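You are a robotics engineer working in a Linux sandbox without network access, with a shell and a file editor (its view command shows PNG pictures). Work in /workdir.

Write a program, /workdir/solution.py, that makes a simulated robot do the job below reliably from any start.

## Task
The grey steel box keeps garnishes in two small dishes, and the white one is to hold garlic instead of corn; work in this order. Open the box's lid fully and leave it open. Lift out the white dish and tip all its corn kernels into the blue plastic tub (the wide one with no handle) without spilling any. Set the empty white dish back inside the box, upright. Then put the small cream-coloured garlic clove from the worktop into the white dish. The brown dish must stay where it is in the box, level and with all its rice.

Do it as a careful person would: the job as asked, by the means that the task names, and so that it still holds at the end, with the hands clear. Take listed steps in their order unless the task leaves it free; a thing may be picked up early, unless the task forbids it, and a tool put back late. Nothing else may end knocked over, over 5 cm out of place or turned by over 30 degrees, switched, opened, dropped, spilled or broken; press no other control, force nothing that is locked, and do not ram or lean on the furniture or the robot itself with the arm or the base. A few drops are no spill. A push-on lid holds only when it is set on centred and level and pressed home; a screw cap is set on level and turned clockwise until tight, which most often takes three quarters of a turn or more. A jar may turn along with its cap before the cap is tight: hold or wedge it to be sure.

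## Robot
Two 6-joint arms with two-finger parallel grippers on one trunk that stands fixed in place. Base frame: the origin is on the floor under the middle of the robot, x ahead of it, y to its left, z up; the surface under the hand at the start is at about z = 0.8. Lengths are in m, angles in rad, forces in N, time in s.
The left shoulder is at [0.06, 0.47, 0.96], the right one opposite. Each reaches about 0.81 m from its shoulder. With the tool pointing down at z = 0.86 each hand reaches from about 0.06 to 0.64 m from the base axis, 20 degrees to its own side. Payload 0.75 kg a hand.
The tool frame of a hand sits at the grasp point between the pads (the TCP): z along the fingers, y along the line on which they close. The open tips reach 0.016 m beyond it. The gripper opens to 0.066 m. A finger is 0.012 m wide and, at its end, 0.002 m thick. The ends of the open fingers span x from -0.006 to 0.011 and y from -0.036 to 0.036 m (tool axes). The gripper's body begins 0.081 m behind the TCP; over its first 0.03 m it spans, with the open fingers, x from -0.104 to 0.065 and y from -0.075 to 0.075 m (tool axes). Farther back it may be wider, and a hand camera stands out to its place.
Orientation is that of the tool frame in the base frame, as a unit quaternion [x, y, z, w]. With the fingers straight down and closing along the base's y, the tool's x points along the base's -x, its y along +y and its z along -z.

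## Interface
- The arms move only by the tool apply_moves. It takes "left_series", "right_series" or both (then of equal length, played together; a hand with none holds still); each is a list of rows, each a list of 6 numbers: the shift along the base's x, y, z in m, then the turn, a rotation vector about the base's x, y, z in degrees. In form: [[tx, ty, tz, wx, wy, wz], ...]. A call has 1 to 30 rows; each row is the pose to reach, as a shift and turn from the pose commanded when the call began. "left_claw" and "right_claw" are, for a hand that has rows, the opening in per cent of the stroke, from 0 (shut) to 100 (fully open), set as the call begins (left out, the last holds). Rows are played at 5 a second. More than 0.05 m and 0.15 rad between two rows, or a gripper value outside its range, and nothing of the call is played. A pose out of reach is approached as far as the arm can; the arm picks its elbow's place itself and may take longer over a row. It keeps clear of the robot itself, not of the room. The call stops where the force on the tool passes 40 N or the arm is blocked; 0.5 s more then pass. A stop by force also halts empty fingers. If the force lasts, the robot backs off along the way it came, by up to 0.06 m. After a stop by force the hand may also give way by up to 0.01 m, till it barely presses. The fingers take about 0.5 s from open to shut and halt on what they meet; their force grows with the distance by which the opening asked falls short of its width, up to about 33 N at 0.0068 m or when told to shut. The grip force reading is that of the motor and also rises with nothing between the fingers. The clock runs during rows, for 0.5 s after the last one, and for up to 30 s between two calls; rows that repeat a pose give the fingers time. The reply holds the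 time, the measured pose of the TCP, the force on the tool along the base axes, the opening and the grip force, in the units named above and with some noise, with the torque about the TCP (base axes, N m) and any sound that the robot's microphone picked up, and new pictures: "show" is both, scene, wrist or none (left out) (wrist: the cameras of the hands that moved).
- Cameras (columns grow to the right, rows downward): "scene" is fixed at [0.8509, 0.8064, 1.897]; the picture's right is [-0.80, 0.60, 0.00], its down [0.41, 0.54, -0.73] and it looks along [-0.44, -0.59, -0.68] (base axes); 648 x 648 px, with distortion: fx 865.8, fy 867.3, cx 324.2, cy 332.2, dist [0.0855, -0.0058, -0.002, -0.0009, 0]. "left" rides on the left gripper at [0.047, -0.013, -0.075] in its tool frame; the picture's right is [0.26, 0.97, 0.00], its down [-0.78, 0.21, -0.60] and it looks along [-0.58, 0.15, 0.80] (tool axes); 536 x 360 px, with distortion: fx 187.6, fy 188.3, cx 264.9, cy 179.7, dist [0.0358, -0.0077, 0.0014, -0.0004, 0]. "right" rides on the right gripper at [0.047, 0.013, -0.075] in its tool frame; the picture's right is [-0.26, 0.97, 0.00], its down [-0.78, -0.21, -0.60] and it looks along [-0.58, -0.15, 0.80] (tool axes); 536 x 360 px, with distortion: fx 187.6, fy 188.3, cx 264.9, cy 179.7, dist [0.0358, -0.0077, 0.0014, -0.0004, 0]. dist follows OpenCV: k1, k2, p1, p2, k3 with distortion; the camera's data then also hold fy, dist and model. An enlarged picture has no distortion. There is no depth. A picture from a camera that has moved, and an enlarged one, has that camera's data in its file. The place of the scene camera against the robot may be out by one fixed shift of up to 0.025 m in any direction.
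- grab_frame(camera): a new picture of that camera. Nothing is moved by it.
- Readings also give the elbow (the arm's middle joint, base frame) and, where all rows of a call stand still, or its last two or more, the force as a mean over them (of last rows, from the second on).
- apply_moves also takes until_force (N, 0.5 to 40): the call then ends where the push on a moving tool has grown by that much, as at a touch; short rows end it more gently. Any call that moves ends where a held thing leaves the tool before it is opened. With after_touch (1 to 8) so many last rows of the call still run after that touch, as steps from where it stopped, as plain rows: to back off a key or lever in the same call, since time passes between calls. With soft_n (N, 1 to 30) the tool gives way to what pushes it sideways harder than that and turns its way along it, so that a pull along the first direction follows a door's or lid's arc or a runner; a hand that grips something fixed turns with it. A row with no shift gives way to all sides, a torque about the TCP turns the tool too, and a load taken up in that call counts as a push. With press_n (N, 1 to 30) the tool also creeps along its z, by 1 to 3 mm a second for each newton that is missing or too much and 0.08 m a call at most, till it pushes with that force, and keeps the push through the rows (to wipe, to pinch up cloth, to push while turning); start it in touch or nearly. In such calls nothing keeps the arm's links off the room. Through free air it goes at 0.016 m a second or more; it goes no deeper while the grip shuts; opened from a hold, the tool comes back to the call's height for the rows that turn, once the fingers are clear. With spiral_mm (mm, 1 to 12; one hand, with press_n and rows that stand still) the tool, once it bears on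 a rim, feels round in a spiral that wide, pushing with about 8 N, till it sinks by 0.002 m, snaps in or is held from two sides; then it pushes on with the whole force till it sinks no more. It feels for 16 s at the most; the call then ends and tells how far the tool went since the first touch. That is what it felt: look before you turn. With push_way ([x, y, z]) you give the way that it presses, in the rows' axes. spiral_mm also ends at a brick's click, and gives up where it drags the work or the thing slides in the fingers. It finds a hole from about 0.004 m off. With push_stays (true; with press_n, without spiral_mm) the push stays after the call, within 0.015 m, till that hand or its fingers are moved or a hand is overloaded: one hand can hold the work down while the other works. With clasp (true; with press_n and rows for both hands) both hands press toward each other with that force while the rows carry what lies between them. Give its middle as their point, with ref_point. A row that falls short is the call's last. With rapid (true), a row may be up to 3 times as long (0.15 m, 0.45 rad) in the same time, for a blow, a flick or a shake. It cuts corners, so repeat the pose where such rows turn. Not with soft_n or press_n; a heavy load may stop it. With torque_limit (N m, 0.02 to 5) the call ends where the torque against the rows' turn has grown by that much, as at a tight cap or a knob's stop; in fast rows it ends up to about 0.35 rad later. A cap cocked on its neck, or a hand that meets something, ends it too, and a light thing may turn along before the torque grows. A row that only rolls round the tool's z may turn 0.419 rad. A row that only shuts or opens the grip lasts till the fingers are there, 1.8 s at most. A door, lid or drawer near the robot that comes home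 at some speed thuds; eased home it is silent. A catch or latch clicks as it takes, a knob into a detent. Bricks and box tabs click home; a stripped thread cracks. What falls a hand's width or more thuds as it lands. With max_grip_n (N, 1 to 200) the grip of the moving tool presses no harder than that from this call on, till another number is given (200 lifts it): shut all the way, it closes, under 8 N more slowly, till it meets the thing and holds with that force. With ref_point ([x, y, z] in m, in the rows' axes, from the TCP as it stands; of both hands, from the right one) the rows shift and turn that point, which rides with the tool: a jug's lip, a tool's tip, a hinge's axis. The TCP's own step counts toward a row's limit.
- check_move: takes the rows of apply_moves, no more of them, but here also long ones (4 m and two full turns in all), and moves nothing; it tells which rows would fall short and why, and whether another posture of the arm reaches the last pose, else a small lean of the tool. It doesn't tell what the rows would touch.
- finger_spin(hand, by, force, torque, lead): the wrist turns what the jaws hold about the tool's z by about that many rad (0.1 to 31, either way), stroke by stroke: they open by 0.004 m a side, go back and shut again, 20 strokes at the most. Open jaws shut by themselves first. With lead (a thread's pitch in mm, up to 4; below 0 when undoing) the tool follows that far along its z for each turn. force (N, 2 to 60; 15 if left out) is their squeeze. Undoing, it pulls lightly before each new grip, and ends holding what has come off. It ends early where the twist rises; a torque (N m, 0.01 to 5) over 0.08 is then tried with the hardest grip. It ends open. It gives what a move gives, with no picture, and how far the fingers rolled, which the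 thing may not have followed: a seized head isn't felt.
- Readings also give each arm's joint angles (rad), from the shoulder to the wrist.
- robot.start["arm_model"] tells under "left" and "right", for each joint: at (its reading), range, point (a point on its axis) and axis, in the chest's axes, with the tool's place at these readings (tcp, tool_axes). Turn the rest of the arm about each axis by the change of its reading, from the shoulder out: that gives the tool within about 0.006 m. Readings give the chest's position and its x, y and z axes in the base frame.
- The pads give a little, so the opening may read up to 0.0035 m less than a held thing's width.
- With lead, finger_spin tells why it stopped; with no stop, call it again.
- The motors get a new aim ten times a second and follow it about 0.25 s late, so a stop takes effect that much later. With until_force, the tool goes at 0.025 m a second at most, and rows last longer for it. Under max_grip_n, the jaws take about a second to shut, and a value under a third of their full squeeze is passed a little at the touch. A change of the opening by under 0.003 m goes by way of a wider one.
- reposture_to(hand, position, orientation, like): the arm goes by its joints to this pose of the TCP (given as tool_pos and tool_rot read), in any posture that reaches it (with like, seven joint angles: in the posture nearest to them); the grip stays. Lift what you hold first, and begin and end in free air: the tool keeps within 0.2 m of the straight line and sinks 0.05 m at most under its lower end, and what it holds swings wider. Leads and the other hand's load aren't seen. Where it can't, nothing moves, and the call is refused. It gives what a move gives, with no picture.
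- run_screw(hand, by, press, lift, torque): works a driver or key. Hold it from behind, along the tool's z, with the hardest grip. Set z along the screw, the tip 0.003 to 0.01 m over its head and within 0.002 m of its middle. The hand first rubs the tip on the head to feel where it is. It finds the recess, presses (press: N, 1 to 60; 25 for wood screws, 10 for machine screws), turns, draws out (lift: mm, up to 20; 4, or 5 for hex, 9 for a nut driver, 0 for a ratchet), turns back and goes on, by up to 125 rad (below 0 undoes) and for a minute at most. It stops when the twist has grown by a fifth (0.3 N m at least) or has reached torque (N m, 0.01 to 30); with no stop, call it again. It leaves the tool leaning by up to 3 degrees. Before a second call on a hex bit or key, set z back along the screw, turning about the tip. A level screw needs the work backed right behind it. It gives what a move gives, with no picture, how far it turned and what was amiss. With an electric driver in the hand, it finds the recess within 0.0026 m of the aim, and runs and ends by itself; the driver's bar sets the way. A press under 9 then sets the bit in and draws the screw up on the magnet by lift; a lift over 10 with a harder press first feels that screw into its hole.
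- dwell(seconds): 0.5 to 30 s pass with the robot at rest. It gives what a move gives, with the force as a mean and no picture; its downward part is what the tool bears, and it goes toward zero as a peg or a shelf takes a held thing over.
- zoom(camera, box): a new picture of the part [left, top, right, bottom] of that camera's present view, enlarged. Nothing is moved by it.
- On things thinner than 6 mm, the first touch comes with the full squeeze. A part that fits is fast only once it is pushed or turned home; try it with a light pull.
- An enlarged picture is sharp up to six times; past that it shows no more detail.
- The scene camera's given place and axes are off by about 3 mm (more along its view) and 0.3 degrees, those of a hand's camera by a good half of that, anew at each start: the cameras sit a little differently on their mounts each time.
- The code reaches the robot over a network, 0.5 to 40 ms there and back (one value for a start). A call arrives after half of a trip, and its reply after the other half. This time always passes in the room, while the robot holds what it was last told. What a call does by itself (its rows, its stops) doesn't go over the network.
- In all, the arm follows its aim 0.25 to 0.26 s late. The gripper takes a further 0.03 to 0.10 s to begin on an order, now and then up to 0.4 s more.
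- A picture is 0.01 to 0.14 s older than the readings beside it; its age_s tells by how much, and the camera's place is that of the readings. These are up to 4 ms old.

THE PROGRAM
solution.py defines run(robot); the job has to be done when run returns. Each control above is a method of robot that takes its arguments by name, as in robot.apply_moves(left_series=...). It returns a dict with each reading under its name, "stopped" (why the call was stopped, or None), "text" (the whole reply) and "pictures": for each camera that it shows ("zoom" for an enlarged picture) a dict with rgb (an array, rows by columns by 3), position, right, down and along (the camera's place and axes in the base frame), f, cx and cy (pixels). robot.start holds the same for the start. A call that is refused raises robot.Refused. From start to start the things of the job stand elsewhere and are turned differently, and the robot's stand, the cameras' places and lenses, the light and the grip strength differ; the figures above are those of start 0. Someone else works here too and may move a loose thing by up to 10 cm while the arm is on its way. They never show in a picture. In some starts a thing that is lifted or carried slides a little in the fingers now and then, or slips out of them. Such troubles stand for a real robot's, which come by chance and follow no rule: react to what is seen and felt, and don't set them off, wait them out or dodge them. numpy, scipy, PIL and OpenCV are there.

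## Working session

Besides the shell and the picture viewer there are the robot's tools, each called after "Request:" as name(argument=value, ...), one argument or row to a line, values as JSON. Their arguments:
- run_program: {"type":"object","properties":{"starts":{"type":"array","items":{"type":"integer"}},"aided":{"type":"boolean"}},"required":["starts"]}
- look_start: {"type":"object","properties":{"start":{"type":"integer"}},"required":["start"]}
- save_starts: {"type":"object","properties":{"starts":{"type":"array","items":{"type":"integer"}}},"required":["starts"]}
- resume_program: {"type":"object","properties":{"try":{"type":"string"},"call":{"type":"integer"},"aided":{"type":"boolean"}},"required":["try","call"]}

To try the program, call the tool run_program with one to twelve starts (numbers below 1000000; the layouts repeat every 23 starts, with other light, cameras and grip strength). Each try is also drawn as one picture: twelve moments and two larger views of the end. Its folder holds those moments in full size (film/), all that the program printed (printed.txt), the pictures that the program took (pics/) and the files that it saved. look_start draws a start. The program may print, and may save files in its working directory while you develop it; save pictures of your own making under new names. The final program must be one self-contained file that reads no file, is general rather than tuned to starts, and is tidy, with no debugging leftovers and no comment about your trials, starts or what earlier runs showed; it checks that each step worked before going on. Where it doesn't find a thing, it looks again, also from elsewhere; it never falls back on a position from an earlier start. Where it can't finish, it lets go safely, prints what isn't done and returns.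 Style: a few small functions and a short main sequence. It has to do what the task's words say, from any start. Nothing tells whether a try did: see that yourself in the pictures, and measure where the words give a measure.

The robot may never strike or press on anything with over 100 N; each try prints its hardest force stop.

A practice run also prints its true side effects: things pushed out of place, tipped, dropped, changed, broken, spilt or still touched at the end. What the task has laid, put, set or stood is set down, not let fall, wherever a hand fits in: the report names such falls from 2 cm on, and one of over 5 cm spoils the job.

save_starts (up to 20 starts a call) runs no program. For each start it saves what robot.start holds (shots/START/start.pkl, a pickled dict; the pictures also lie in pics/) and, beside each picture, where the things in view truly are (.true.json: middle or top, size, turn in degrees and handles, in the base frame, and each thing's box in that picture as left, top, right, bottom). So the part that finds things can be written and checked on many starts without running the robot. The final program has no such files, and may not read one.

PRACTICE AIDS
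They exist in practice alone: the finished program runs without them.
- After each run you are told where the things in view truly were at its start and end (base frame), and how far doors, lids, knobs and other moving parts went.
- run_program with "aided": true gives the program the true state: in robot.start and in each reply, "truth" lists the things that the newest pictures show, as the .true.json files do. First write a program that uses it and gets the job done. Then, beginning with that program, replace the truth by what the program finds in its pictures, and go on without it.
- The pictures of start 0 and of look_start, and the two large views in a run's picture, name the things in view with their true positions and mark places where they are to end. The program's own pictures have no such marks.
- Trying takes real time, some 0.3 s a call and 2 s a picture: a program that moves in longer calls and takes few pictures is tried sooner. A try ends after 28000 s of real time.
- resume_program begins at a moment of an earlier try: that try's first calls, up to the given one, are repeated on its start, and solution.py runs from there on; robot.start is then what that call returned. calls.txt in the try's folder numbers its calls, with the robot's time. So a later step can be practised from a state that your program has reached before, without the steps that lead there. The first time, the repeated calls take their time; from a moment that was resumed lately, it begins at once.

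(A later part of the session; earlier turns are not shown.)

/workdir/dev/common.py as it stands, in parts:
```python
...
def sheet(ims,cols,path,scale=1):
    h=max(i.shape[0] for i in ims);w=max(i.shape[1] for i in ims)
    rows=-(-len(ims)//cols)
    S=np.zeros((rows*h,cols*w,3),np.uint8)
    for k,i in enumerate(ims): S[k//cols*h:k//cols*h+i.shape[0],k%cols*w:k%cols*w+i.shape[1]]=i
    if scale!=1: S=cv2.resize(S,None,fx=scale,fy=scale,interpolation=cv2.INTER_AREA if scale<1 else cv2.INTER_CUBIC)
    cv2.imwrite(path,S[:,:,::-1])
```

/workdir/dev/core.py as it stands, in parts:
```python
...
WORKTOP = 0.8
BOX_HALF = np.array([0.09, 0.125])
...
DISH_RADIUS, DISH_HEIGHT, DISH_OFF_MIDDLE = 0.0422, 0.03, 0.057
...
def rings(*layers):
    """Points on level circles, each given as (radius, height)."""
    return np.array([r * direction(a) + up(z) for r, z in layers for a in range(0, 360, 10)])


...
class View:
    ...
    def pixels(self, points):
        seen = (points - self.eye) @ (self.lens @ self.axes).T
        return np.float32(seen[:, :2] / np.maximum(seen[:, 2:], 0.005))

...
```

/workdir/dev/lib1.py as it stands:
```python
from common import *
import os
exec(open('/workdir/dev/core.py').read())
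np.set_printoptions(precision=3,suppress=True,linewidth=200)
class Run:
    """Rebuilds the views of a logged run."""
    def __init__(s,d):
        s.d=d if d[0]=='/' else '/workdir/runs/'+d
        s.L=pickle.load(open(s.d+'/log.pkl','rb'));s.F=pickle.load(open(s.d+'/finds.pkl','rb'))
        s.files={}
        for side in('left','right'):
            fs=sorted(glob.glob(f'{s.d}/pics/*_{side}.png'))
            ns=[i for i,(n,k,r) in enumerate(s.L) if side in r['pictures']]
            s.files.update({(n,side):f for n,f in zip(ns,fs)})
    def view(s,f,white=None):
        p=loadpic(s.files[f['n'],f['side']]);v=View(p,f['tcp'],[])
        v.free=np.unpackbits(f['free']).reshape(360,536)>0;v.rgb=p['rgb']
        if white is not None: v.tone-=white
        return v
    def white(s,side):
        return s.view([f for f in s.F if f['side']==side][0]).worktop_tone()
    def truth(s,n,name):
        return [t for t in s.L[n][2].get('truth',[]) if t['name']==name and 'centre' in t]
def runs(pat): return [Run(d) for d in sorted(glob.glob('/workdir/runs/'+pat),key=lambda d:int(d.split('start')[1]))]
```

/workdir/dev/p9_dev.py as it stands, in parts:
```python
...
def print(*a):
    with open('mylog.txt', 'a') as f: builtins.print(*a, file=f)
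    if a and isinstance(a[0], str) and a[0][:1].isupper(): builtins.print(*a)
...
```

Request:
run_program(
  starts=[200,203,204,207,209,212,217,219],
  aided=true,
)

```text
start 200: the program ran to its end; ended at 123 s after 90 calls; force stops 0; side effects: none; picture: runs/040_start200/film.png
truly, at the start (base frame, m): cash box lid middle [0.429, -0.12, 0.873], turned to -0.0 degrees (shut 0.0, open 100.0); plastic tub middle [0.434, 0.171, 0.845], turned -60.0 degrees; garlic clove middle [0.303, -0.099, 0.807], turned -74.0 degrees; cash box hook middle [0.331, -0.131, 0.834], turned to 80.0 degrees (shut 0.0, open 80.0); cash box middle [0.43, -0.12, 0.832], turned -90.0 degrees; press lever middle [0.65, -0.1, 0.997], turned to 115.0 degrees (shut -14.0, open 115.0); kitchen scale tare button middle [0.544, 0.365, 0.819], slid to -0.0 (shut 0.0, open 0.002)
truly, at the end (base frame, m): cash box lid middle [0.542, -0.121, 0.953], turned to 100.0 degrees (shut 0.0, open 100.0); dip dish middle [0.306, 0.124, 0.815], turned -92.0 degrees; plastic tub middle [0.434, 0.171, 0.845], turned -60.0 degrees; cash box top [0.428, -0.122, 0.804], turned -90.0 degrees; garlic clove middle [0.303, -0.099, 0.807], turned -74.0 degrees; dip dish middle [0.429, -0.182, 0.819], turned -90.0 degrees; cash box hook middle [0.329, -0.133, 0.834], turned to 80.0 degrees (shut 0.0, open 80.0); cash box middle [0.428, -0.122, 0.832], turned -90.0 degrees; kitchen scale tare button middle [0.544, 0.365, 0.819], slid to -0.0 (shut 0.0, open 0.002); press plate middle [0.647, 0.215, 0.933], turned to 105.0 degrees (shut 0.0, open 105.0); tortilla press middle [0.65, 0.071, 0.843], turned -90.0 degrees; plastic cup middle [0.57, -0.45, 0.854], turned -90.0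 degrees; press lever middle [0.65, -0.1, 0.997], turned to 115.0 degrees (shut -14.0, open 115.0); enamel mug middle [0.57, -0.59, 0.84], turned -70.0 degrees; kitchen scale middle [0.63, 0.42, 0.809], turned -90.0 degrees
truly, parts that move: cash box lid turns from 0 (shut) to 100 (open) degrees: -0 at the start, -0 to 100 on the way, 100 at the end; cash box hook turns from 0 (shut) to 80 (open) degrees: 80 at the start, 80 to 80 on the way, 80 at the end; press lever turns from -14 (shut) to 115 (open) degrees: 115 at the start, 115 to 115 on the way, 115 at the end; kitchen scale tare button slides from 0 (shut) to 2 (open) mm: -0 at the start, -0 to -0 on the way, -0 at the end; press plate turns from 0 (shut) to 105 (open) degrees: 105 at the start, 105 to 105 on the way, 105 at the end
Placed [0.3105 0.1387 0.8   ]
Traceback (most recent call last):
  File "solution.py", line 891, in run
    try: _run(robot)
         ~~~~^^^^^^^
  File "solution.py", line 792, in run
    step(*hands, job)
    ~~~~^^^^^^^^^^^^^
  File "solution.py", line 676, in empty_dish
    pour(hand, pinch, job)
    ~~~~^^^^^^^^^^^^^^^^^^
  File "solution.py", line 915, in pour
    pickle.dump(job.__dict__, open('job.pkl', 'wb'))
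    ~~~~~~~~~~~^^^^^^^^^^^^^^^^^^^^^^^^^^^^^^^^^^^^^
_pickle.PicklingError: Can't pickle <class '<run_path>.Thing'>: import of module '<run_path>' failed

start 203: the program ran to its end; ended at 148 s after 98 calls; force stops 0; side effects: none; picture: runs/040_start203/film.png
truly, at the start (base frame, m): cash box lid middle [0.429, -0.07, 0.873], turned to -0.0 degrees (shut 0.0, open 100.0); plastic tub middle [0.321, 0.278, 0.845], turned 100.0 degrees; garlic clove middle [0.267, 0.057, 0.807], turned -158.0 degrees; cash box hook middle [0.331, -0.081, 0.834], turned to 80.0 degrees (shut 0.0, open 80.0); cash box middle [0.43, -0.07, 0.832], turned -90.0 degrees; press lever middle [0.65, -0.05, 0.997], turned to 115.0 degrees (shut -14.0, open 115.0)
truly, at the end (base frame, m): cash box lid middle [0.544, -0.07, 0.953], turned to 100.0 degrees (shut 0.0, open 100.0); dip dish middle [0.275, 0.044, 0.823], turned -100.0 degrees; plastic tub middle [0.321, 0.278, 0.845], turned 100.0 degrees; cash box top [0.431, -0.071, 0.804], turned -90.0 degrees; dip dish middle [0.431, -0.131, 0.819], turned -90.0 degrees; cash box hook middle [0.332, -0.082, 0.834], turned to 80.0 degrees (shut 0.0, open 80.0); cash box middle [0.431, -0.071, 0.832], turned -90.0 degrees; plastic cup middle [0.57, -0.4, 0.854], turned -90.0 degrees; press lever middle [0.65, -0.05, 0.997], turned to 115.0 degrees (shut -14.0, open 115.0); tortilla press middle [0.65, 0.122, 0.843], turned -90.0 degrees; enamel mug middle [0.57, -0.54, 0.84], turned -70.0 degrees; press plate middle [0.647, 0.265, 0.933], turned to 105.0 degrees (shut 0.0, open 105.0)
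truly, parts that move: cash box lid turns from 0 (shut) to 100 (open) degrees: -0 at the start, -0 to 100 on the way, 100 at the end; cash box hook turns from 0 (shut) to 80 (open) degrees: 80 at the start, 80 to 80 on the way, 80 at the end; press lever turns from -14 (shut) to 115 (open) degrees: 115 at the start, 115 to 115 on the way, 115 at the end; press plate turns from 0 (shut) to 105 (open) degrees: 105 at the start, 105 to 105 on the way, 105 at the end; kitchen scale tare button slides from 0 (shut) to 2 (open) mm: -0 at the start, -0 to -0 on the way, -0 at the end
Placed [0.278  0.0449 0.8   ]
Traceback (most recent call last):
  File "solution.py", line 891, in run
    try: _run(robot)
         ~~~~^^^^^^^
  File "solution.py", line 792, in run
    step(*hands, job)
    ~~~~^^^^^^^^^^^^^
  File "solution.py", line 676, in empty_dish
    pour(hand, pinch, job)
    ~~~~^^^^^^^^^^^^^^^^^^
  File "solution.py", line 915, in pour
    pickle.dump(job.__dict__, open('job.pkl', 'wb'))
    ~~~~~~~~~~~^^^^^^^^^^^^^^^^^^^^^^^^^^^^^^^^^^^^^
_pickle.PicklingError: Can't pickle <class '<run_path>.Thing'>: import of module '<run_path>' failed

start 204: the program ran to its end; ended at 145 s after 100 calls; force stops 0; side effects: none; picture: runs/040_start204/film.png
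truly, at the start (base frame, m): cash box lid middle [0.429, -0.02, 0.873], turned to -0.0 degrees (shut 0.0, open 100.0); plastic tub middle [0.458, 0.303, 0.845], turned -170.0 degrees; garlic clove middle [0.271, 0.045, 0.807], turned 113.0 degrees; cash box hook middle [0.331, -0.031, 0.834], turned to 80.0 degrees (shut 0.0, open 80.0); cash box middle [0.43, -0.02, 0.832], turned -90.0 degrees; press lever middle [0.65, 0.0, 0.997], turned to 115.0 degrees (shut -14.0, open 115.0); press plate middle [0.647, 0.315, 0.933], turned to 105.0 degrees (shut 0.0, open 105.0)
truly, at the end (base frame, m): cash box lid middle [0.548, -0.02, 0.953], turned to 100.0 degrees (shut 0.0, open 100.0); dip dish middle [0.306, 0.166, 0.815], turned -98.0 degrees; plastic tub middle [0.458, 0.303, 0.845], turned -170.0 degrees; garlic clove middle [0.271, 0.045, 0.807], turned 113.0 degrees; dip dish middle [0.433, -0.077, 0.819], turned -91.0 degrees; cash box hook middle [0.335, -0.026, 0.834], turned to 80.0 degrees (shut 0.0, open 80.0); cash box middle [0.435, -0.017, 0.832], turned -91.0 degrees; tortilla press middle [0.65, 0.172, 0.843], turned -90.0 degrees; plastic cup middle [0.57, -0.35, 0.854], turned -90.0 degrees; press plate middle [0.647, 0.315, 0.933], turned to 105.0 degrees (shut 0.0, open 105.0); press lever middle [0.65, 0.0, 0.997], turned to 115.0 degrees (shut -14.0, open 115.0)
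truly, parts that move: cash box lid turns from 0 (shut) to 100 (open) degrees: -0 at the start, -0 to 100 on the way, 100 at the end; cash box hook turns from 0 (shut) to 80 (open) degrees: 80 at the start, 80 to 80 on the way, 80 at the end; press lever turns from -14 (shut) to 115 (open) degrees: 115 at the start, 115 to 115 on the way, 115 at the end; press plate turns from 0 (shut) to 105 (open) degrees: 105 at the start, 105 to 105 on the way, 105 at the end; kitchen scale tare button slides from 0 (shut) to 2 (open) mm: -0 at the start, -0 to -0 on the way, -0 at the end
Placed [0.3077 0.1659 0.8   ]
Traceback (most recent call last):
  File "solution.py", line 891, in run
    try: _run(robot)
         ~~~~^^^^^^^
  File "solution.py", line 792, in run
    step(*hands, job)
    ~~~~^^^^^^^^^^^^^
  File "solution.py", line 676, in empty_dish
    pour(hand, pinch, job)
    ~~~~^^^^^^^^^^^^^^^^^^
  File "solution.py", line 915, in pour
    pickle.dump(job.__dict__, open('job.pkl', 'wb'))
    ~~~~~~~~~~~^^^^^^^^^^^^^^^^^^^^^^^^^^^^^^^^^^^^^
_pickle.PicklingError: Can't pickle <class '<run_path>.Thing'>: import of module '<run_path>' failed

start 207: the program ran to its end; ended at 292 s after 205 calls; force stops 0; side effects: none; picture: runs/040_start207/film.png
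truly, at the start (base frame, m): cash box lid middle [0.429, -0.12, 0.873], turned to -0.0 degrees (shut 0.0, open 100.0); plastic tub middle [0.366, 0.185, 0.845], turned -7.0 degrees; garlic clove middle [0.289, -0.1, 0.807], turned -147.0 degrees; cash box hook middle [0.331, -0.131, 0.834], turned to 80.0 degrees (shut 0.0, open 80.0); cash box middle [0.43, -0.12, 0.832], turned -90.0 degrees; press lever middle [0.65, -0.1, 0.997], turned to 115.0 degrees (shut -14.0, open 115.0); press plate middle [0.647, 0.215, 0.933], turned to 105.0 degrees (shut 0.0, open 105.0)
truly, at the end (base frame, m): cash box lid middle [0.547, -0.12, 0.953], turned to 100.0 degrees (shut 0.0, open 100.0); dip dish middle [0.416, -0.066, 0.819], turned -52.0 degrees; plastic tub middle [0.366, 0.185, 0.845], turned -7.0 degrees; cash box top [0.434, -0.12, 0.804], turned -90.0 degrees; garlic clove middle [0.417, -0.065, 0.819], turned -40.0 degrees; dip dish middle [0.433, -0.18, 0.819], turned -90.0 degrees; plastic cup middle [0.57, -0.45, 0.854], turned -90.0 degrees; cash box hook middle [0.334, -0.13, 0.834], turned to 80.0 degrees (shut 0.0, open 80.0); cash box middle [0.434, -0.12, 0.832], turned -90.0 degrees; press plate middle [0.647, 0.215, 0.933], turned to 105.0 degrees (shut 0.0, open 105.0); enamel mug middle [0.57, -0.59, 0.84], turned -70.0 degrees
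truly, parts that move: cash box lid turns from 0 (shut) to 100 (open) degrees: -0 at the start, -0 to 100 on the way, 100 at the end; cash box hook turns from 0 (shut) to 80 (open) degrees: 80 at the start, 80 to 80 on the way, 80 at the end; press lever turns from -14 (shut) to 115 (open) degrees: 115 at the start, 115 to 115 on the way, 115 at the end; press plate turns from 0 (shut) to 105 (open) degrees: 105 at the start, 105 to 105 on the way, 105 at the end; kitchen scale tare button slides from 0 (shut) to 2 (open) mm: -0 at the start, -0 to -0 on the way, -0 at the end
Placed [0.2795 0.0318 0.8   ]
Trouble: what the left hand held slipped out

start 209: the program ran to its end; ended at 125 s after 92 calls; force stops 0; side effects: none; picture: runs/040_start209/film.png
truly, at the start (base frame, m): cash box lid middle [0.479, -0.12, 0.873], turned to -0.0 degrees (shut 0.0, open 100.0); plastic tub middle [0.47, 0.133, 0.845], turned 62.0 degrees; garlic clove middle [0.302, 0.097, 0.807], turned -144.0 degrees; cash box hook middle [0.381, -0.131, 0.834], turned to 80.0 degrees (shut 0.0, open 80.0); cash box middle [0.48, -0.12, 0.832], turned -90.0 degrees; press lever middle [0.7, -0.1, 0.997], turned to 115.0 degrees (shut -14.0, open 115.0)
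truly, at the end (base frame, m): cash box lid middle [0.597, -0.121, 0.953], turned to 100.0 degrees (shut 0.0, open 100.0); dip dish middle [0.306, 0.064, 0.815], turned -95.0 degrees; plastic tub middle [0.47, 0.133, 0.845], turned 62.0 degrees; cash box top [0.484, -0.119, 0.804], turned -91.0 degrees; garlic clove middle [0.301, 0.105, 0.806], turned -144.0 degrees; dip dish middle [0.484, -0.179, 0.819], turned -91.0 degrees; cash box hook middle [0.384, -0.129, 0.834], turned to 80.0 degrees (shut 0.0, open 80.0); cash box middle [0.484, -0.119, 0.832], turned -91.0 degrees; tortilla press middle [0.7, 0.072, 0.843], turned -90.0 degrees; press plate middle [0.697, 0.215, 0.933], turned to 105.0 degrees (shut 0.0, open 105.0); kitchen scale tare button middle [0.594, 0.365, 0.819], slid to -0.0 (shut 0.0, open 0.002); press lever middle [0.7, -0.1, 0.997], turned to 115.0 degrees (shut -14.0, open 115.0)
truly, parts that move: cash box lid turns from 0 (shut) to 100 (open) degrees: -0 at the start, -0 to 100 on the way, 100 at the end; cash box hook turns from 0 (shut) to 80 (open) degrees: 80 at the start, 80 to 80 on the way, 80 at the end; press lever turns from -14 (shut) to 115 (open) degrees: 115 at the start, 115 to 115 on the way, 115 at the end; kitchen scale tare button slides from 0 (shut) to 2 (open) mm: -0 at the start, -0 to -0 on the way, -0 at the end; press plate turns from 0 (shut) to 105 (open) degrees: 105 at the start, 105 to 105 on the way, 105 at the end
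Placed [0.3026 0.0587 0.8   ]
Traceback (most recent call last):
  File "solution.py", line 891, in run
    try: _run(robot)
         ~~~~^^^^^^^
  File "solution.py", line 792, in run
    step(*hands, job)
    ~~~~^^^^^^^^^^^^^
  File "solution.py", line 676, in empty_dish
    pour(hand, pinch, job)
    ~~~~^^^^^^^^^^^^^^^^^^
  File "solution.py", line 915, in pour
    pickle.dump(job.__dict__, open('job.pkl', 'wb'))
    ~~~~~~~~~~~^^^^^^^^^^^^^^^^^^^^^^^^^^^^^^^^^^^^^
_pickle.PicklingError: Can't pickle <class '<run_path>.Thing'>: import of module '<run_path>' failed

start 212: the program ran to its end; ended at 149 s after 98 calls; force stops 0; side effects: none; picture: runs/040_start212/film.png
truly, at the start (base frame, m): cash box lid middle [0.429, -0.12, 0.873], turned to -0.0 degrees (shut 0.0, open 100.0); plastic tub middle [0.36, 0.222, 0.845], turned -63.0 degrees; garlic clove middle [0.371, 0.034, 0.807], turned 38.0 degrees; cash box hook middle [0.331, -0.131, 0.834], turned to 80.0 degrees (shut 0.0, open 80.0); cash box middle [0.43, -0.12, 0.832], turned -90.0 degrees; press lever middle [0.65, -0.1, 0.997], turned to 115.0 degrees (shut -14.0, open 115.0); press plate middle [0.647, 0.215, 0.933], turned to 105.0 degrees (shut 0.0, open 105.0)
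truly, at the end (base frame, m): cash box lid middle [0.551, -0.12, 0.953], turned to 100.0 degrees (shut 0.0, open 100.0); dip dish middle [0.275, 0.14, 0.815], turned -92.0 degrees; plastic tub middle [0.36, 0.222, 0.845], turned -63.0 degrees; cash box top [0.437, -0.118, 0.804], turned -91.0 degrees; garlic clove middle [0.371, 0.034, 0.807], turned 38.0 degrees; dip dish middle [0.436, -0.178, 0.819], turned -91.0 degrees; cash box hook middle [0.338, -0.126, 0.834], turned to 80.0 degrees (shut 0.0, open 80.0); cash box middle [0.437, -0.118, 0.832], turned -91.0 degrees; kitchen scale tare button middle [0.544, 0.365, 0.819], slid to -0.0 (shut 0.0, open 0.002); press plate middle [0.647, 0.215, 0.933], turned to 105.0 degrees (shut 0.0, open 105.0); tortilla press middle [0.65, 0.072, 0.843], turned -90.0 degrees; enamel mug middle [0.57, -0.59, 0.84], turned -70.0 degrees
truly, parts that move: cash box lid turns from 0 (shut) to 100 (open) degrees: -0 at the start, -0 to 100 on the way, 100 at the end; cash box hook turns from 0 (shut) to 80 (open) degrees: 80 at the start, 80 to 80 on the way, 80 at the end; press lever turns from -14 (shut) to 115 (open) degrees: 115 at the start, 115 to 115 on the way, 115 at the end; press plate turns from 0 (shut) to 105 (open) degrees: 105 at the start, 105 to 105 on the way, 105 at the end; kitchen scale tare button slides from 0 (shut) to 2 (open) mm: -0 at the start, -0 to -0 on the way, -0 at the end
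Placed [0.2738 0.1382 0.8   ]
Traceback (most recent call last):
  File "solution.py", line 891, in run
    try: _run(robot)
         ~~~~^^^^^^^
  File "solution.py", line 792, in run
    step(*hands, job)
    ~~~~^^^^^^^^^^^^^
  File "solution.py", line 676, in empty_dish
    pour(hand, pinch, job)
    ~~~~^^^^^^^^^^^^^^^^^^
  File "solution.py", line 915, in pour
    pickle.dump(job.__dict__, open('job.pkl', 'wb'))
    ~~~~~~~~~~~^^^^^^^^^^^^^^^^^^^^^^^^^^^^^^^^^^^^^
_pickle.PicklingError: Can't pickle <class '<run_path>.Thing'>: import of module '<run_path>' failed

start 217: the program ran to its end; ended at 147 s after 96 calls; force stops 0; side effects: none; picture: runs/040_start217/film.png
truly, at the start (base frame, m): cash box lid middle [0.429, -0.17, 0.873], turned to -0.0 degrees (shut 0.0, open 100.0); plastic tub middle [0.451, 0.193, 0.845], turned -93.0 degrees; garlic clove middle [0.253, 0.08, 0.807], turned -1.0 degrees; cash box hook middle [0.331, -0.181, 0.834], turned to 80.0 degrees (shut 0.0, open 80.0); cash box middle [0.43, -0.17, 0.832], turned -90.0 degrees; press lever middle [0.65, -0.15, 0.997], turned to 115.0 degrees (shut -14.0, open 115.0); press plate middle [0.647, 0.165, 0.933], turned to 105.0 degrees (shut 0.0, open 105.0)
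truly, at the end (base frame, m): cash box lid middle [0.544, -0.172, 0.953], turned to 100.0 degrees (shut 0.0, open 100.0); dip dish middle [0.307, 0.175, 0.815], turned -100.0 degrees; plastic tub middle [0.451, 0.193, 0.845], turned -93.0 degrees; cash box top [0.431, -0.173, 0.804], turned -90.0 degrees; garlic clove middle [0.253, 0.08, 0.807], turned -1.0 degrees; dip dish middle [0.431, -0.233, 0.819], turned -90.0 degrees; kitchen scale tare button middle [0.544, 0.315, 0.819], slid to -0.0 (shut 0.0, open 0.002); press plate middle [0.647, 0.165, 0.933], turned to 105.0 degrees (shut 0.0, open 105.0); cash box hook middle [0.332, -0.183, 0.834], turned to 80.0 degrees (shut 0.0, open 80.0); kitchen scale middle [0.63, 0.37, 0.809], turned -90.0 degrees; cash box middle [0.431, -0.173, 0.832], turned -90.0 degrees; plastic cup middle [0.57, -0.5, 0.854], turned -90.0 degrees; tortilla press middle [0.65, 0.021, 0.843], turned -90.0 degrees; press lever middle [0.65, -0.15, 0.997], turned to 115.0 degrees (shut -14.0, open 115.0)
truly, parts that move: cash box lid turns from 0 (shut) to 100 (open) degrees: -0 at the start, -0 to 100 on the way, 100 at the end; cash box hook turns from 0 (shut) to 80 (open) degrees: 80 at the start, 80 to 80 on the way, 80 at the end; press lever turns from -14 (shut) to 115 (open) degrees: 115 at the start, 115 to 115 on the way, 115 at the end; press plate turns from 0 (shut) to 105 (open) degrees: 105 at the start, 105 to 105 on the way, 105 at the end; kitchen scale tare button slides from 0 (shut) to 2 (open) mm: -0 at the start, -0 to -0 on the way, -0 at the end
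Placed [0.3121 0.1862 0.8   ]
Traceback (most recent call last):
  File "solution.py", line 891, in run
    try: _run(robot)
         ~~~~^^^^^^^
  File "solution.py", line 792, in run
    step(*hands, job)
    ~~~~^^^^^^^^^^^^^
  File "solution.py", line 676, in empty_dish
    pour(hand, pinch, job)
    ~~~~^^^^^^^^^^^^^^^^^^
  File "solution.py", line 915, in pour
    pickle.dump(job.__dict__, open('job.pkl', 'wb'))
    ~~~~~~~~~~~^^^^^^^^^^^^^^^^^^^^^^^^^^^^^^^^^^^^^
_pickle.PicklingError: Can't pickle <class '<run_path>.Thing'>: import of module '<run_path>' failed

start 219: the program ran to its end; ended at 264 s after 189 calls; force stops 2, the hardest at 40 N; side effects: none; picture: runs/040_start219/film.png
truly, at the start (base frame, m): cash box lid middle [0.429, -0.17, 0.873], turned to -0.0 degrees (shut 0.0, open 100.0); plastic tub middle [0.374, 0.176, 0.845], turned -26.0 degrees; garlic clove middle [0.32, 0.0, 0.807], turned 30.0 degrees; cash box hook middle [0.331, -0.181, 0.834], turned to 80.0 degrees (shut 0.0, open 80.0); cash box middle [0.43, -0.17, 0.832], turned -90.0 degrees; press lever middle [0.65, -0.15, 0.997], turned to 115.0 degrees (shut -14.0, open 115.0); press plate middle [0.647, 0.165, 0.933], turned to 105.0 degrees (shut 0.0, open 105.0)
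truly, at the end (base frame, m): cash box lid middle [0.547, -0.171, 0.953], turned to 100.0 degrees (shut 0.0, open 100.0); dip dish middle [0.422, -0.124, 0.819], turned -127.0 degrees; plastic tub middle [0.374, 0.176, 0.845], turned -26.0 degrees; garlic clove middle [0.422, -0.122, 0.819], turned 40.0 degrees; dip dish middle [0.434, -0.233, 0.819], turned -91.0 degrees; cash box hook middle [0.334, -0.182, 0.834], turned to 80.0 degrees (shut 0.0, open 80.0); cash box middle [0.433, -0.171, 0.832], turned -90.0 degrees; plastic cup middle [0.57, -0.5, 0.854], turned -90.0 degrees; kitchen scale tare button middle [0.544, 0.315, 0.819], slid to -0.0 (shut 0.0, open 0.002); press lever middle [0.65, -0.15, 0.997], turned to 115.0 degrees (shut -14.0, open 115.0); press plate middle [0.647, 0.165, 0.933], turned to 105.0 degrees (shut 0.0, open 105.0); enamel mug middle [0.57, -0.64, 0.84], turned -70.0 degrees; kitchen scale middle [0.63, 0.37, 0.809], turned -90.0 degrees
truly, parts that move: cash box lid turns from 0 (shut) to 100 (open) degrees: -0 at the start, -0 to 100 on the way, 100 at the end; cash box hook turns from 0 (shut) to 80 (open) degrees: 80 at the start, 80 to 80 on the way, 80 at the end; press lever turns from -14 (shut) to 115 (open) degrees: 115 at the start, 115 to 115 on the way, 115 at the end; press plate turns from 0 (shut) to 105 (open) degrees: 105 at the start, 105 to 105 on the way, 105 at the end; kitchen scale tare button slides from 0 (shut) to 2 (open) mm: -0 at the start, -0 to -0 on the way, -0 at the end
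Trouble: what the left hand held slipped out
```

```bash
cd /workdir/dev; cp final_038.py ../solution.py; grep -B1 -A1 '^stop' ../runs/040_start219/mylog.txt | cut -c1-200
cat > w2.py <<'E'
from lib1 import *
ims=[]
for r in runs('040_start*'):
    if r.d[-3:] in('207','219','203'): continue
    F=[f for f in r.F][-7:]
    for f in (F[0],F[5]):
        v=r.view(f,f['white']);t=v.tone.transpose(2,0,1)
        a=np.uint8(np.clip((t[1]-t[0]+.03)/.15,0,1)*255)
        rgb=cv2.undistort(v.rgb,v.lens,np.array([0.0358,-0.0077,0.0014,-0.0004,0]))
        ims+= [rgb[:180,70:460].copy(),np.dstack([a]*3)[:180,70:460]]
sheet(ims,4,'/tmp/a.png')
E
python w2.py
```

```text
best the tub 21.4 -130.141
stop 63 stopped in row 2 (left hand): the force on the tool passed its limit a
stop 64 stopped in row 3 (left hand): the force on the tool passed its limit a
65 l t98 to [0.3646 0.1978 0.9876] [-130.   12.   48.] err [ 1.9 -5.2 -6.6] F [ 16. -13.  -0.] w 0.0018  
```

View /tmp/a.png

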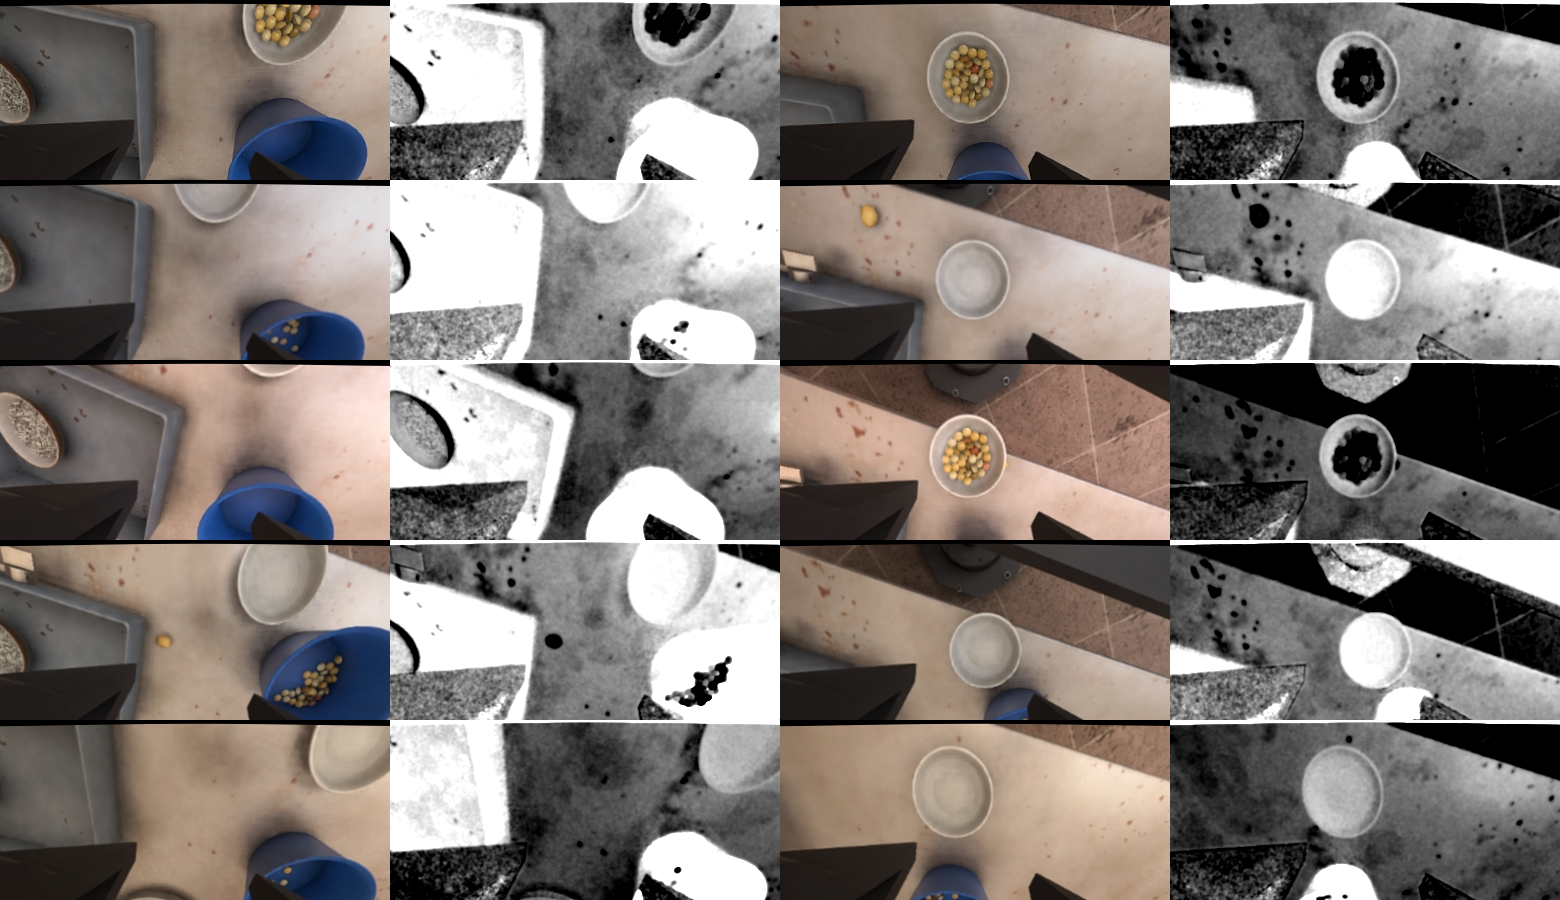

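```bash
cd /workdir/dev; sed -n '/grip 0 w 0.001/,+8p' ../runs/040_start219/mylog.txt | head -12 | cut -c1-220
python - <<'E'
import pickle,numpy as np,glob
from scipy.spatial.transform import Rotation as R
np.set_printoptions(precision=3,suppress=True,linewidth=200)
L=pickle.load(open('/workdir/runs/040_start219/log.pkl','rb'))
for n in range(60,66):
    nm,k,r=L[n]
    w=np.array(r['left_tool_pos'])-R.from_quat(r['left_tool_rot']).apply([0,0,.2])-[.06,.47,.96]
    print(n,len(k['left_series']),np.array(k['left_series'][0]),r['left_tool_pos'],r['left_ft_force'],round(np.linalg.norm(w),3),np.array(r['left_joint angles']))
print(L[63][2]['stopped'])
# all force stops in recent aided runs
for d in sorted(glob.glob('/workdir/runs/03[5-7]_*')+glob.glob('/workdir/runs/040_*')):
    L=pickle.load(open(d+'/log.pkl','rb'))
    for n,(nm,k,r) in enumerate(L):
        if r.get('stopped') and 'force' in r['stopped']:
            s='left' if 'left_series' in k else 'right'
            w=np.array(r[s+'_tool_pos'])-R.from_quat(r[s+'_tool_rot']).apply([0,0,.2])-[.06,.47 if s=='left' else -.47,.96]
            print(d[-12:],n,s,r[s+'_tool_pos'],round(np.linalg.norm(w),3),r[s+'_grip_width'],r['stopped'][:22])
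E
```

```text
60 1 [ 0.001 -0.002 -0.002  0.     0.     0.   ] [0.3935, -0.1048, 0.8469] [-17.9, 29.7, -0.4] 0.582 [ 1.042  0.983  0.     0.756  0.014  0.958 -0.822]
61 5 [0. 0. 0. 0. 0. 0.] [0.394, -0.1046, 0.8473] [-16.3, 28.5, 0.1] 0.583 [ 1.04   0.986  0.     0.745  0.016  0.967 -0.824]
62 12 [0.    0.    0.012 0.    0.    0.   ] [0.3834, -0.088, 0.9536] [0.3, 0.8, -9.8] 0.596 [ 1.04   0.89   0.     0.562  0.016  1.299 -0.822]
63 15 [-0.001  0.019  0.     0.872  0.49  -4.79 ] [0.3829, -0.0775, 0.9643] [-17.7, 28.2, -8.1] 0.589 [ 1.025  0.819  0.     0.661  0.044  1.265 -0.88 ]
64 16 [ 0.001  0.003  0.012 -2.121 -2.761 -1.599] [0.3836, -0.0767, 0.9564] [-5.9, 10.0, -0.2] 0.585 [ 1.026  0.803  0.     0.721  0.031  1.216 -0.906]
65 16 [ 0.     0.002  0.02  -2.338 -1.559 -0.336] [0.3665, 0.1926, 0.981] [15.8, -13.0, -0.4] 0.473 [ 0.623  0.234  0.     1.55   0.239  1.412 -2.517]
stopped in row 2 (left hand): the force on the tool passed its limit at 40 N (the readings are from after the stop); the commanded pose is now the measured one
035_start125 88 left [0.3895, -0.0924, 0.9417] 0.594 0.0178 stopped in row 6 (left
035_start127 63 left [0.3829, -0.0964, 0.9522] 0.59 0.0026 stopped in row 2 (left
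035_start127 64 left [0.3837, -0.0934, 0.9432] 0.584 0.0023 stopped in row 3 (left
035_start127 85 left [0.3938, -0.0991, 0.9387] 0.594 0.018 stopped in row 8 (left
035_start127 86 left [0.3934, -0.0984, 0.9467] 0.594 0.018 stopped in row 3 (left
035_start127 87 left [0.393, -0.0962, 0.9388] 0.591 0.018 stopped in row 3 (left
035_start127 88 left [0.3944, -0.0875, 0.9472] 0.588 0.018 stopped in row 6 (left
035_start127 140 left [0.3928, -0.1024, 0.9467] 0.596 0.0183 stopped in row 8 (left
035_start127 141 left [0.3952, -0.0996, 0.9464] 0.595 0.0183 stopped in row 4 (left
035_start127 142 left [0.3945, -0.0977, 0.9409] 0.592 0.0183 stopped in row 3 (left
035_start127 143 left [0.3926, -0.095, 0.943] 0.592 0.0183 stopped in row 5 (left
035_start127 144 left [0.3912, -0.0862, 0.9484] 0.587 0.0183 stopped in row 3 (left
036_start127 63 left [0.3805, -0.0977, 0.9603] 0.593 0.0027 stopped in row 2 (left
040_start219 63 left [0.3829, -0.0775, 0.9643] 0.589 0.0018 stopped in row 2 (left
040_start219 64 left [0.3836, -0.0767, 0.9564] 0.585 0.0018 stopped in row 3 (left
```

```bash
cd /workdir/dev; cat > w3.py <<'E'
from lib1 import *
import time,sys
RIM=rings((DISH_RADIUS-0.001,DISH_HEIGHT))
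def rim(self,near,within,allowed=None,K=7,CAP=.06,SG=1.0,dbg=False):
    grey=self.tone.mean(axis=2)
    ridge=np.minimum(cv2.morphologyEx(grey,cv2.MORPH_TOPHAT,np.ones((K,K)))/CAP,1)
    ridge=cv2.GaussianBlur(ridge,(0,0),SG)
    xs,ys=(near[k]+np.arange(-half,half,0.002) for k,half in enumerate(np.broadcast_to(within,2)))
    spots=np.array([s for s in product(xs,ys,[WORKTOP]) if allowed is None or allowed(np.array(s))])
    def on(ring):
        uv=self.pixels((spots[:,None]+ring).reshape(-1,3)).reshape(len(spots),-1,2)
        return cv2.remap(np.float32(np.dstack([ridge*self.free,self.free])),uv,None,cv2.INTER_LINEAR).sum(axis=1)
    a=on(RIM); b=on(rings((DISH_RADIUS+0.006,DISH_HEIGHT)))
    score=(a[:,0]-b[:,0])/np.maximum(a[:,1],24)
    k=score.argmax()
    return spots[k],score[k],a[k,1]
if __name__=='__main__':
  data=[]
  for pat,pos in(('040_start*',1),('02[456]_start103',1),('037_start*',0),('036_start*',0)):
    for r in runs(pat):
        seen=set();cnt=0
        for f in r.F:
            if f['n'] in seen or f['side']!='left': continue
            seen.add(f['n'])
            tr=r.L[f['n']][2].get('truth',[])
            T=[t['centre'] for t in tr if t['name']=='dip dish' and 'centre' in t and abs(t['centre'][2]-.815)<.0015]
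            if pos and not T: continue
            if not pos and not (f['thing'] in('the tub','the garlic') and f['tcp'][2]>.95): continue
            cnt+=1
            if cnt>(9 if pos else 3): break
            al=[t for (_,_,q) in r.L[:f['n']+1] for t in q.get('truth',[]) if 'centre' in t]
            box=np.array([t['centre'] for t in al if t['name']=='cash box'][-1]);tub=np.array([t['centre'] for t in al if t['name']=='plastic tub'][-1])
            data.append((r.d[-12:],f['n'],r.view(f,f['white']),T[0] if T else None,box,tub))
  for par in eval(sys.argv[1]):
    P=[];N=[];t0=time.time()
    for nm,n,v,T,box,tub in data:
        ok=lambda s:np.any(np.abs(s[:2]-box[:2])>BOX_HALF+.03) and norm(s[:2]-tub[:2])>.08
        near=(box+[0,.057,0]+tub)/2-[.04,0,0]
        s,sc,vis=rim(v,near,(.132,.18),ok,*par)
        if T is not None and norm(s[:2]-T[:2])<.03: P.append(round(float(sc),2))
        else: N.append((round(float(sc),2),nm[-3:],n,T is not None))
    print(par,'t',round((time.time()-t0)/len(data),2),'pos',len(P),sorted(P)[:40:2]);print('  neg',len(N),sorted(N)[::-1][:6],'missed',sum(x[3] for x in N))
E
python w3.py "[(7,.06,1.0),(7,.12,1.0),(9,.1,1.5),(5,.05,1.0)]"
```

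```text
(7, 0.06, 1.0) t 0.87 pos 60 [0.21, 0.28, 0.34, 0.37, 0.38, 0.42, 0.44, 0.45, 0.48, 0.5, 0.52, 0.53, 0.55, 0.56, 0.57, 0.58, 0.58, 0.6, 0.62, 0.63]
  neg 73 [(0.26, '147', 62, False), (0.25, '154', 90, False), (0.25, '152', 65, False), (0.25, '139', 93, False), (0.24, '141', 94, False), (0.23, '152', 91, False)] missed 1
(7, 0.12, 1.0) t 0.7 pos 60 [0.2, 0.25, 0.26, 0.32, 0.35, 0.38, 0.4, 0.4, 0.42, 0.43, 0.47, 0.48, 0.49, 0.5, 0.52, 0.55, 0.55, 0.55, 0.56, 0.57]
  neg 73 [(0.24, '139', 93, False), (0.23, '152', 65, False), (0.22, '124', 71, False), (0.21, '154', 90, False), (0.21, '141', 94, False), (0.2, '150', 64, False)] missed 1
(9, 0.1, 1.5) t 0.65 pos 59 [0.18, 0.26, 0.27, 0.32, 0.33, 0.36, 0.39, 0.39, 0.4, 0.41, 0.44, 0.44, 0.46, 0.48, 0.51, 0.51, 0.51, 0.53, 0.54, 0.55]
  neg 74 [(0.26, '154', 90, False), (0.24, '150', 64, False), (0.23, '139', 93, False), (0.22, '153', 90, False), (0.21, '152', 65, False), (0.21, '135', 88, False)] missed 2
(5, 0.05, 1.0) t 0.66 pos 60 [0.18, 0.22, 0.33, 0.34, 0.36, 0.4, 0.42, 0.45, 0.46, 0.48, 0.5, 0.52, 0.53, 0.53, 0.54, 0.57, 0.58, 0.59, 0.59, 0.6]
  neg 73 [(0.23, '150', 64, False), (0.23, '124', 71, False), (0.22, '141', 94, False), (0.21, '139', 93, False), (0.2, '152', 65, False), (0.2, '127', 65, False)] missed 1
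```

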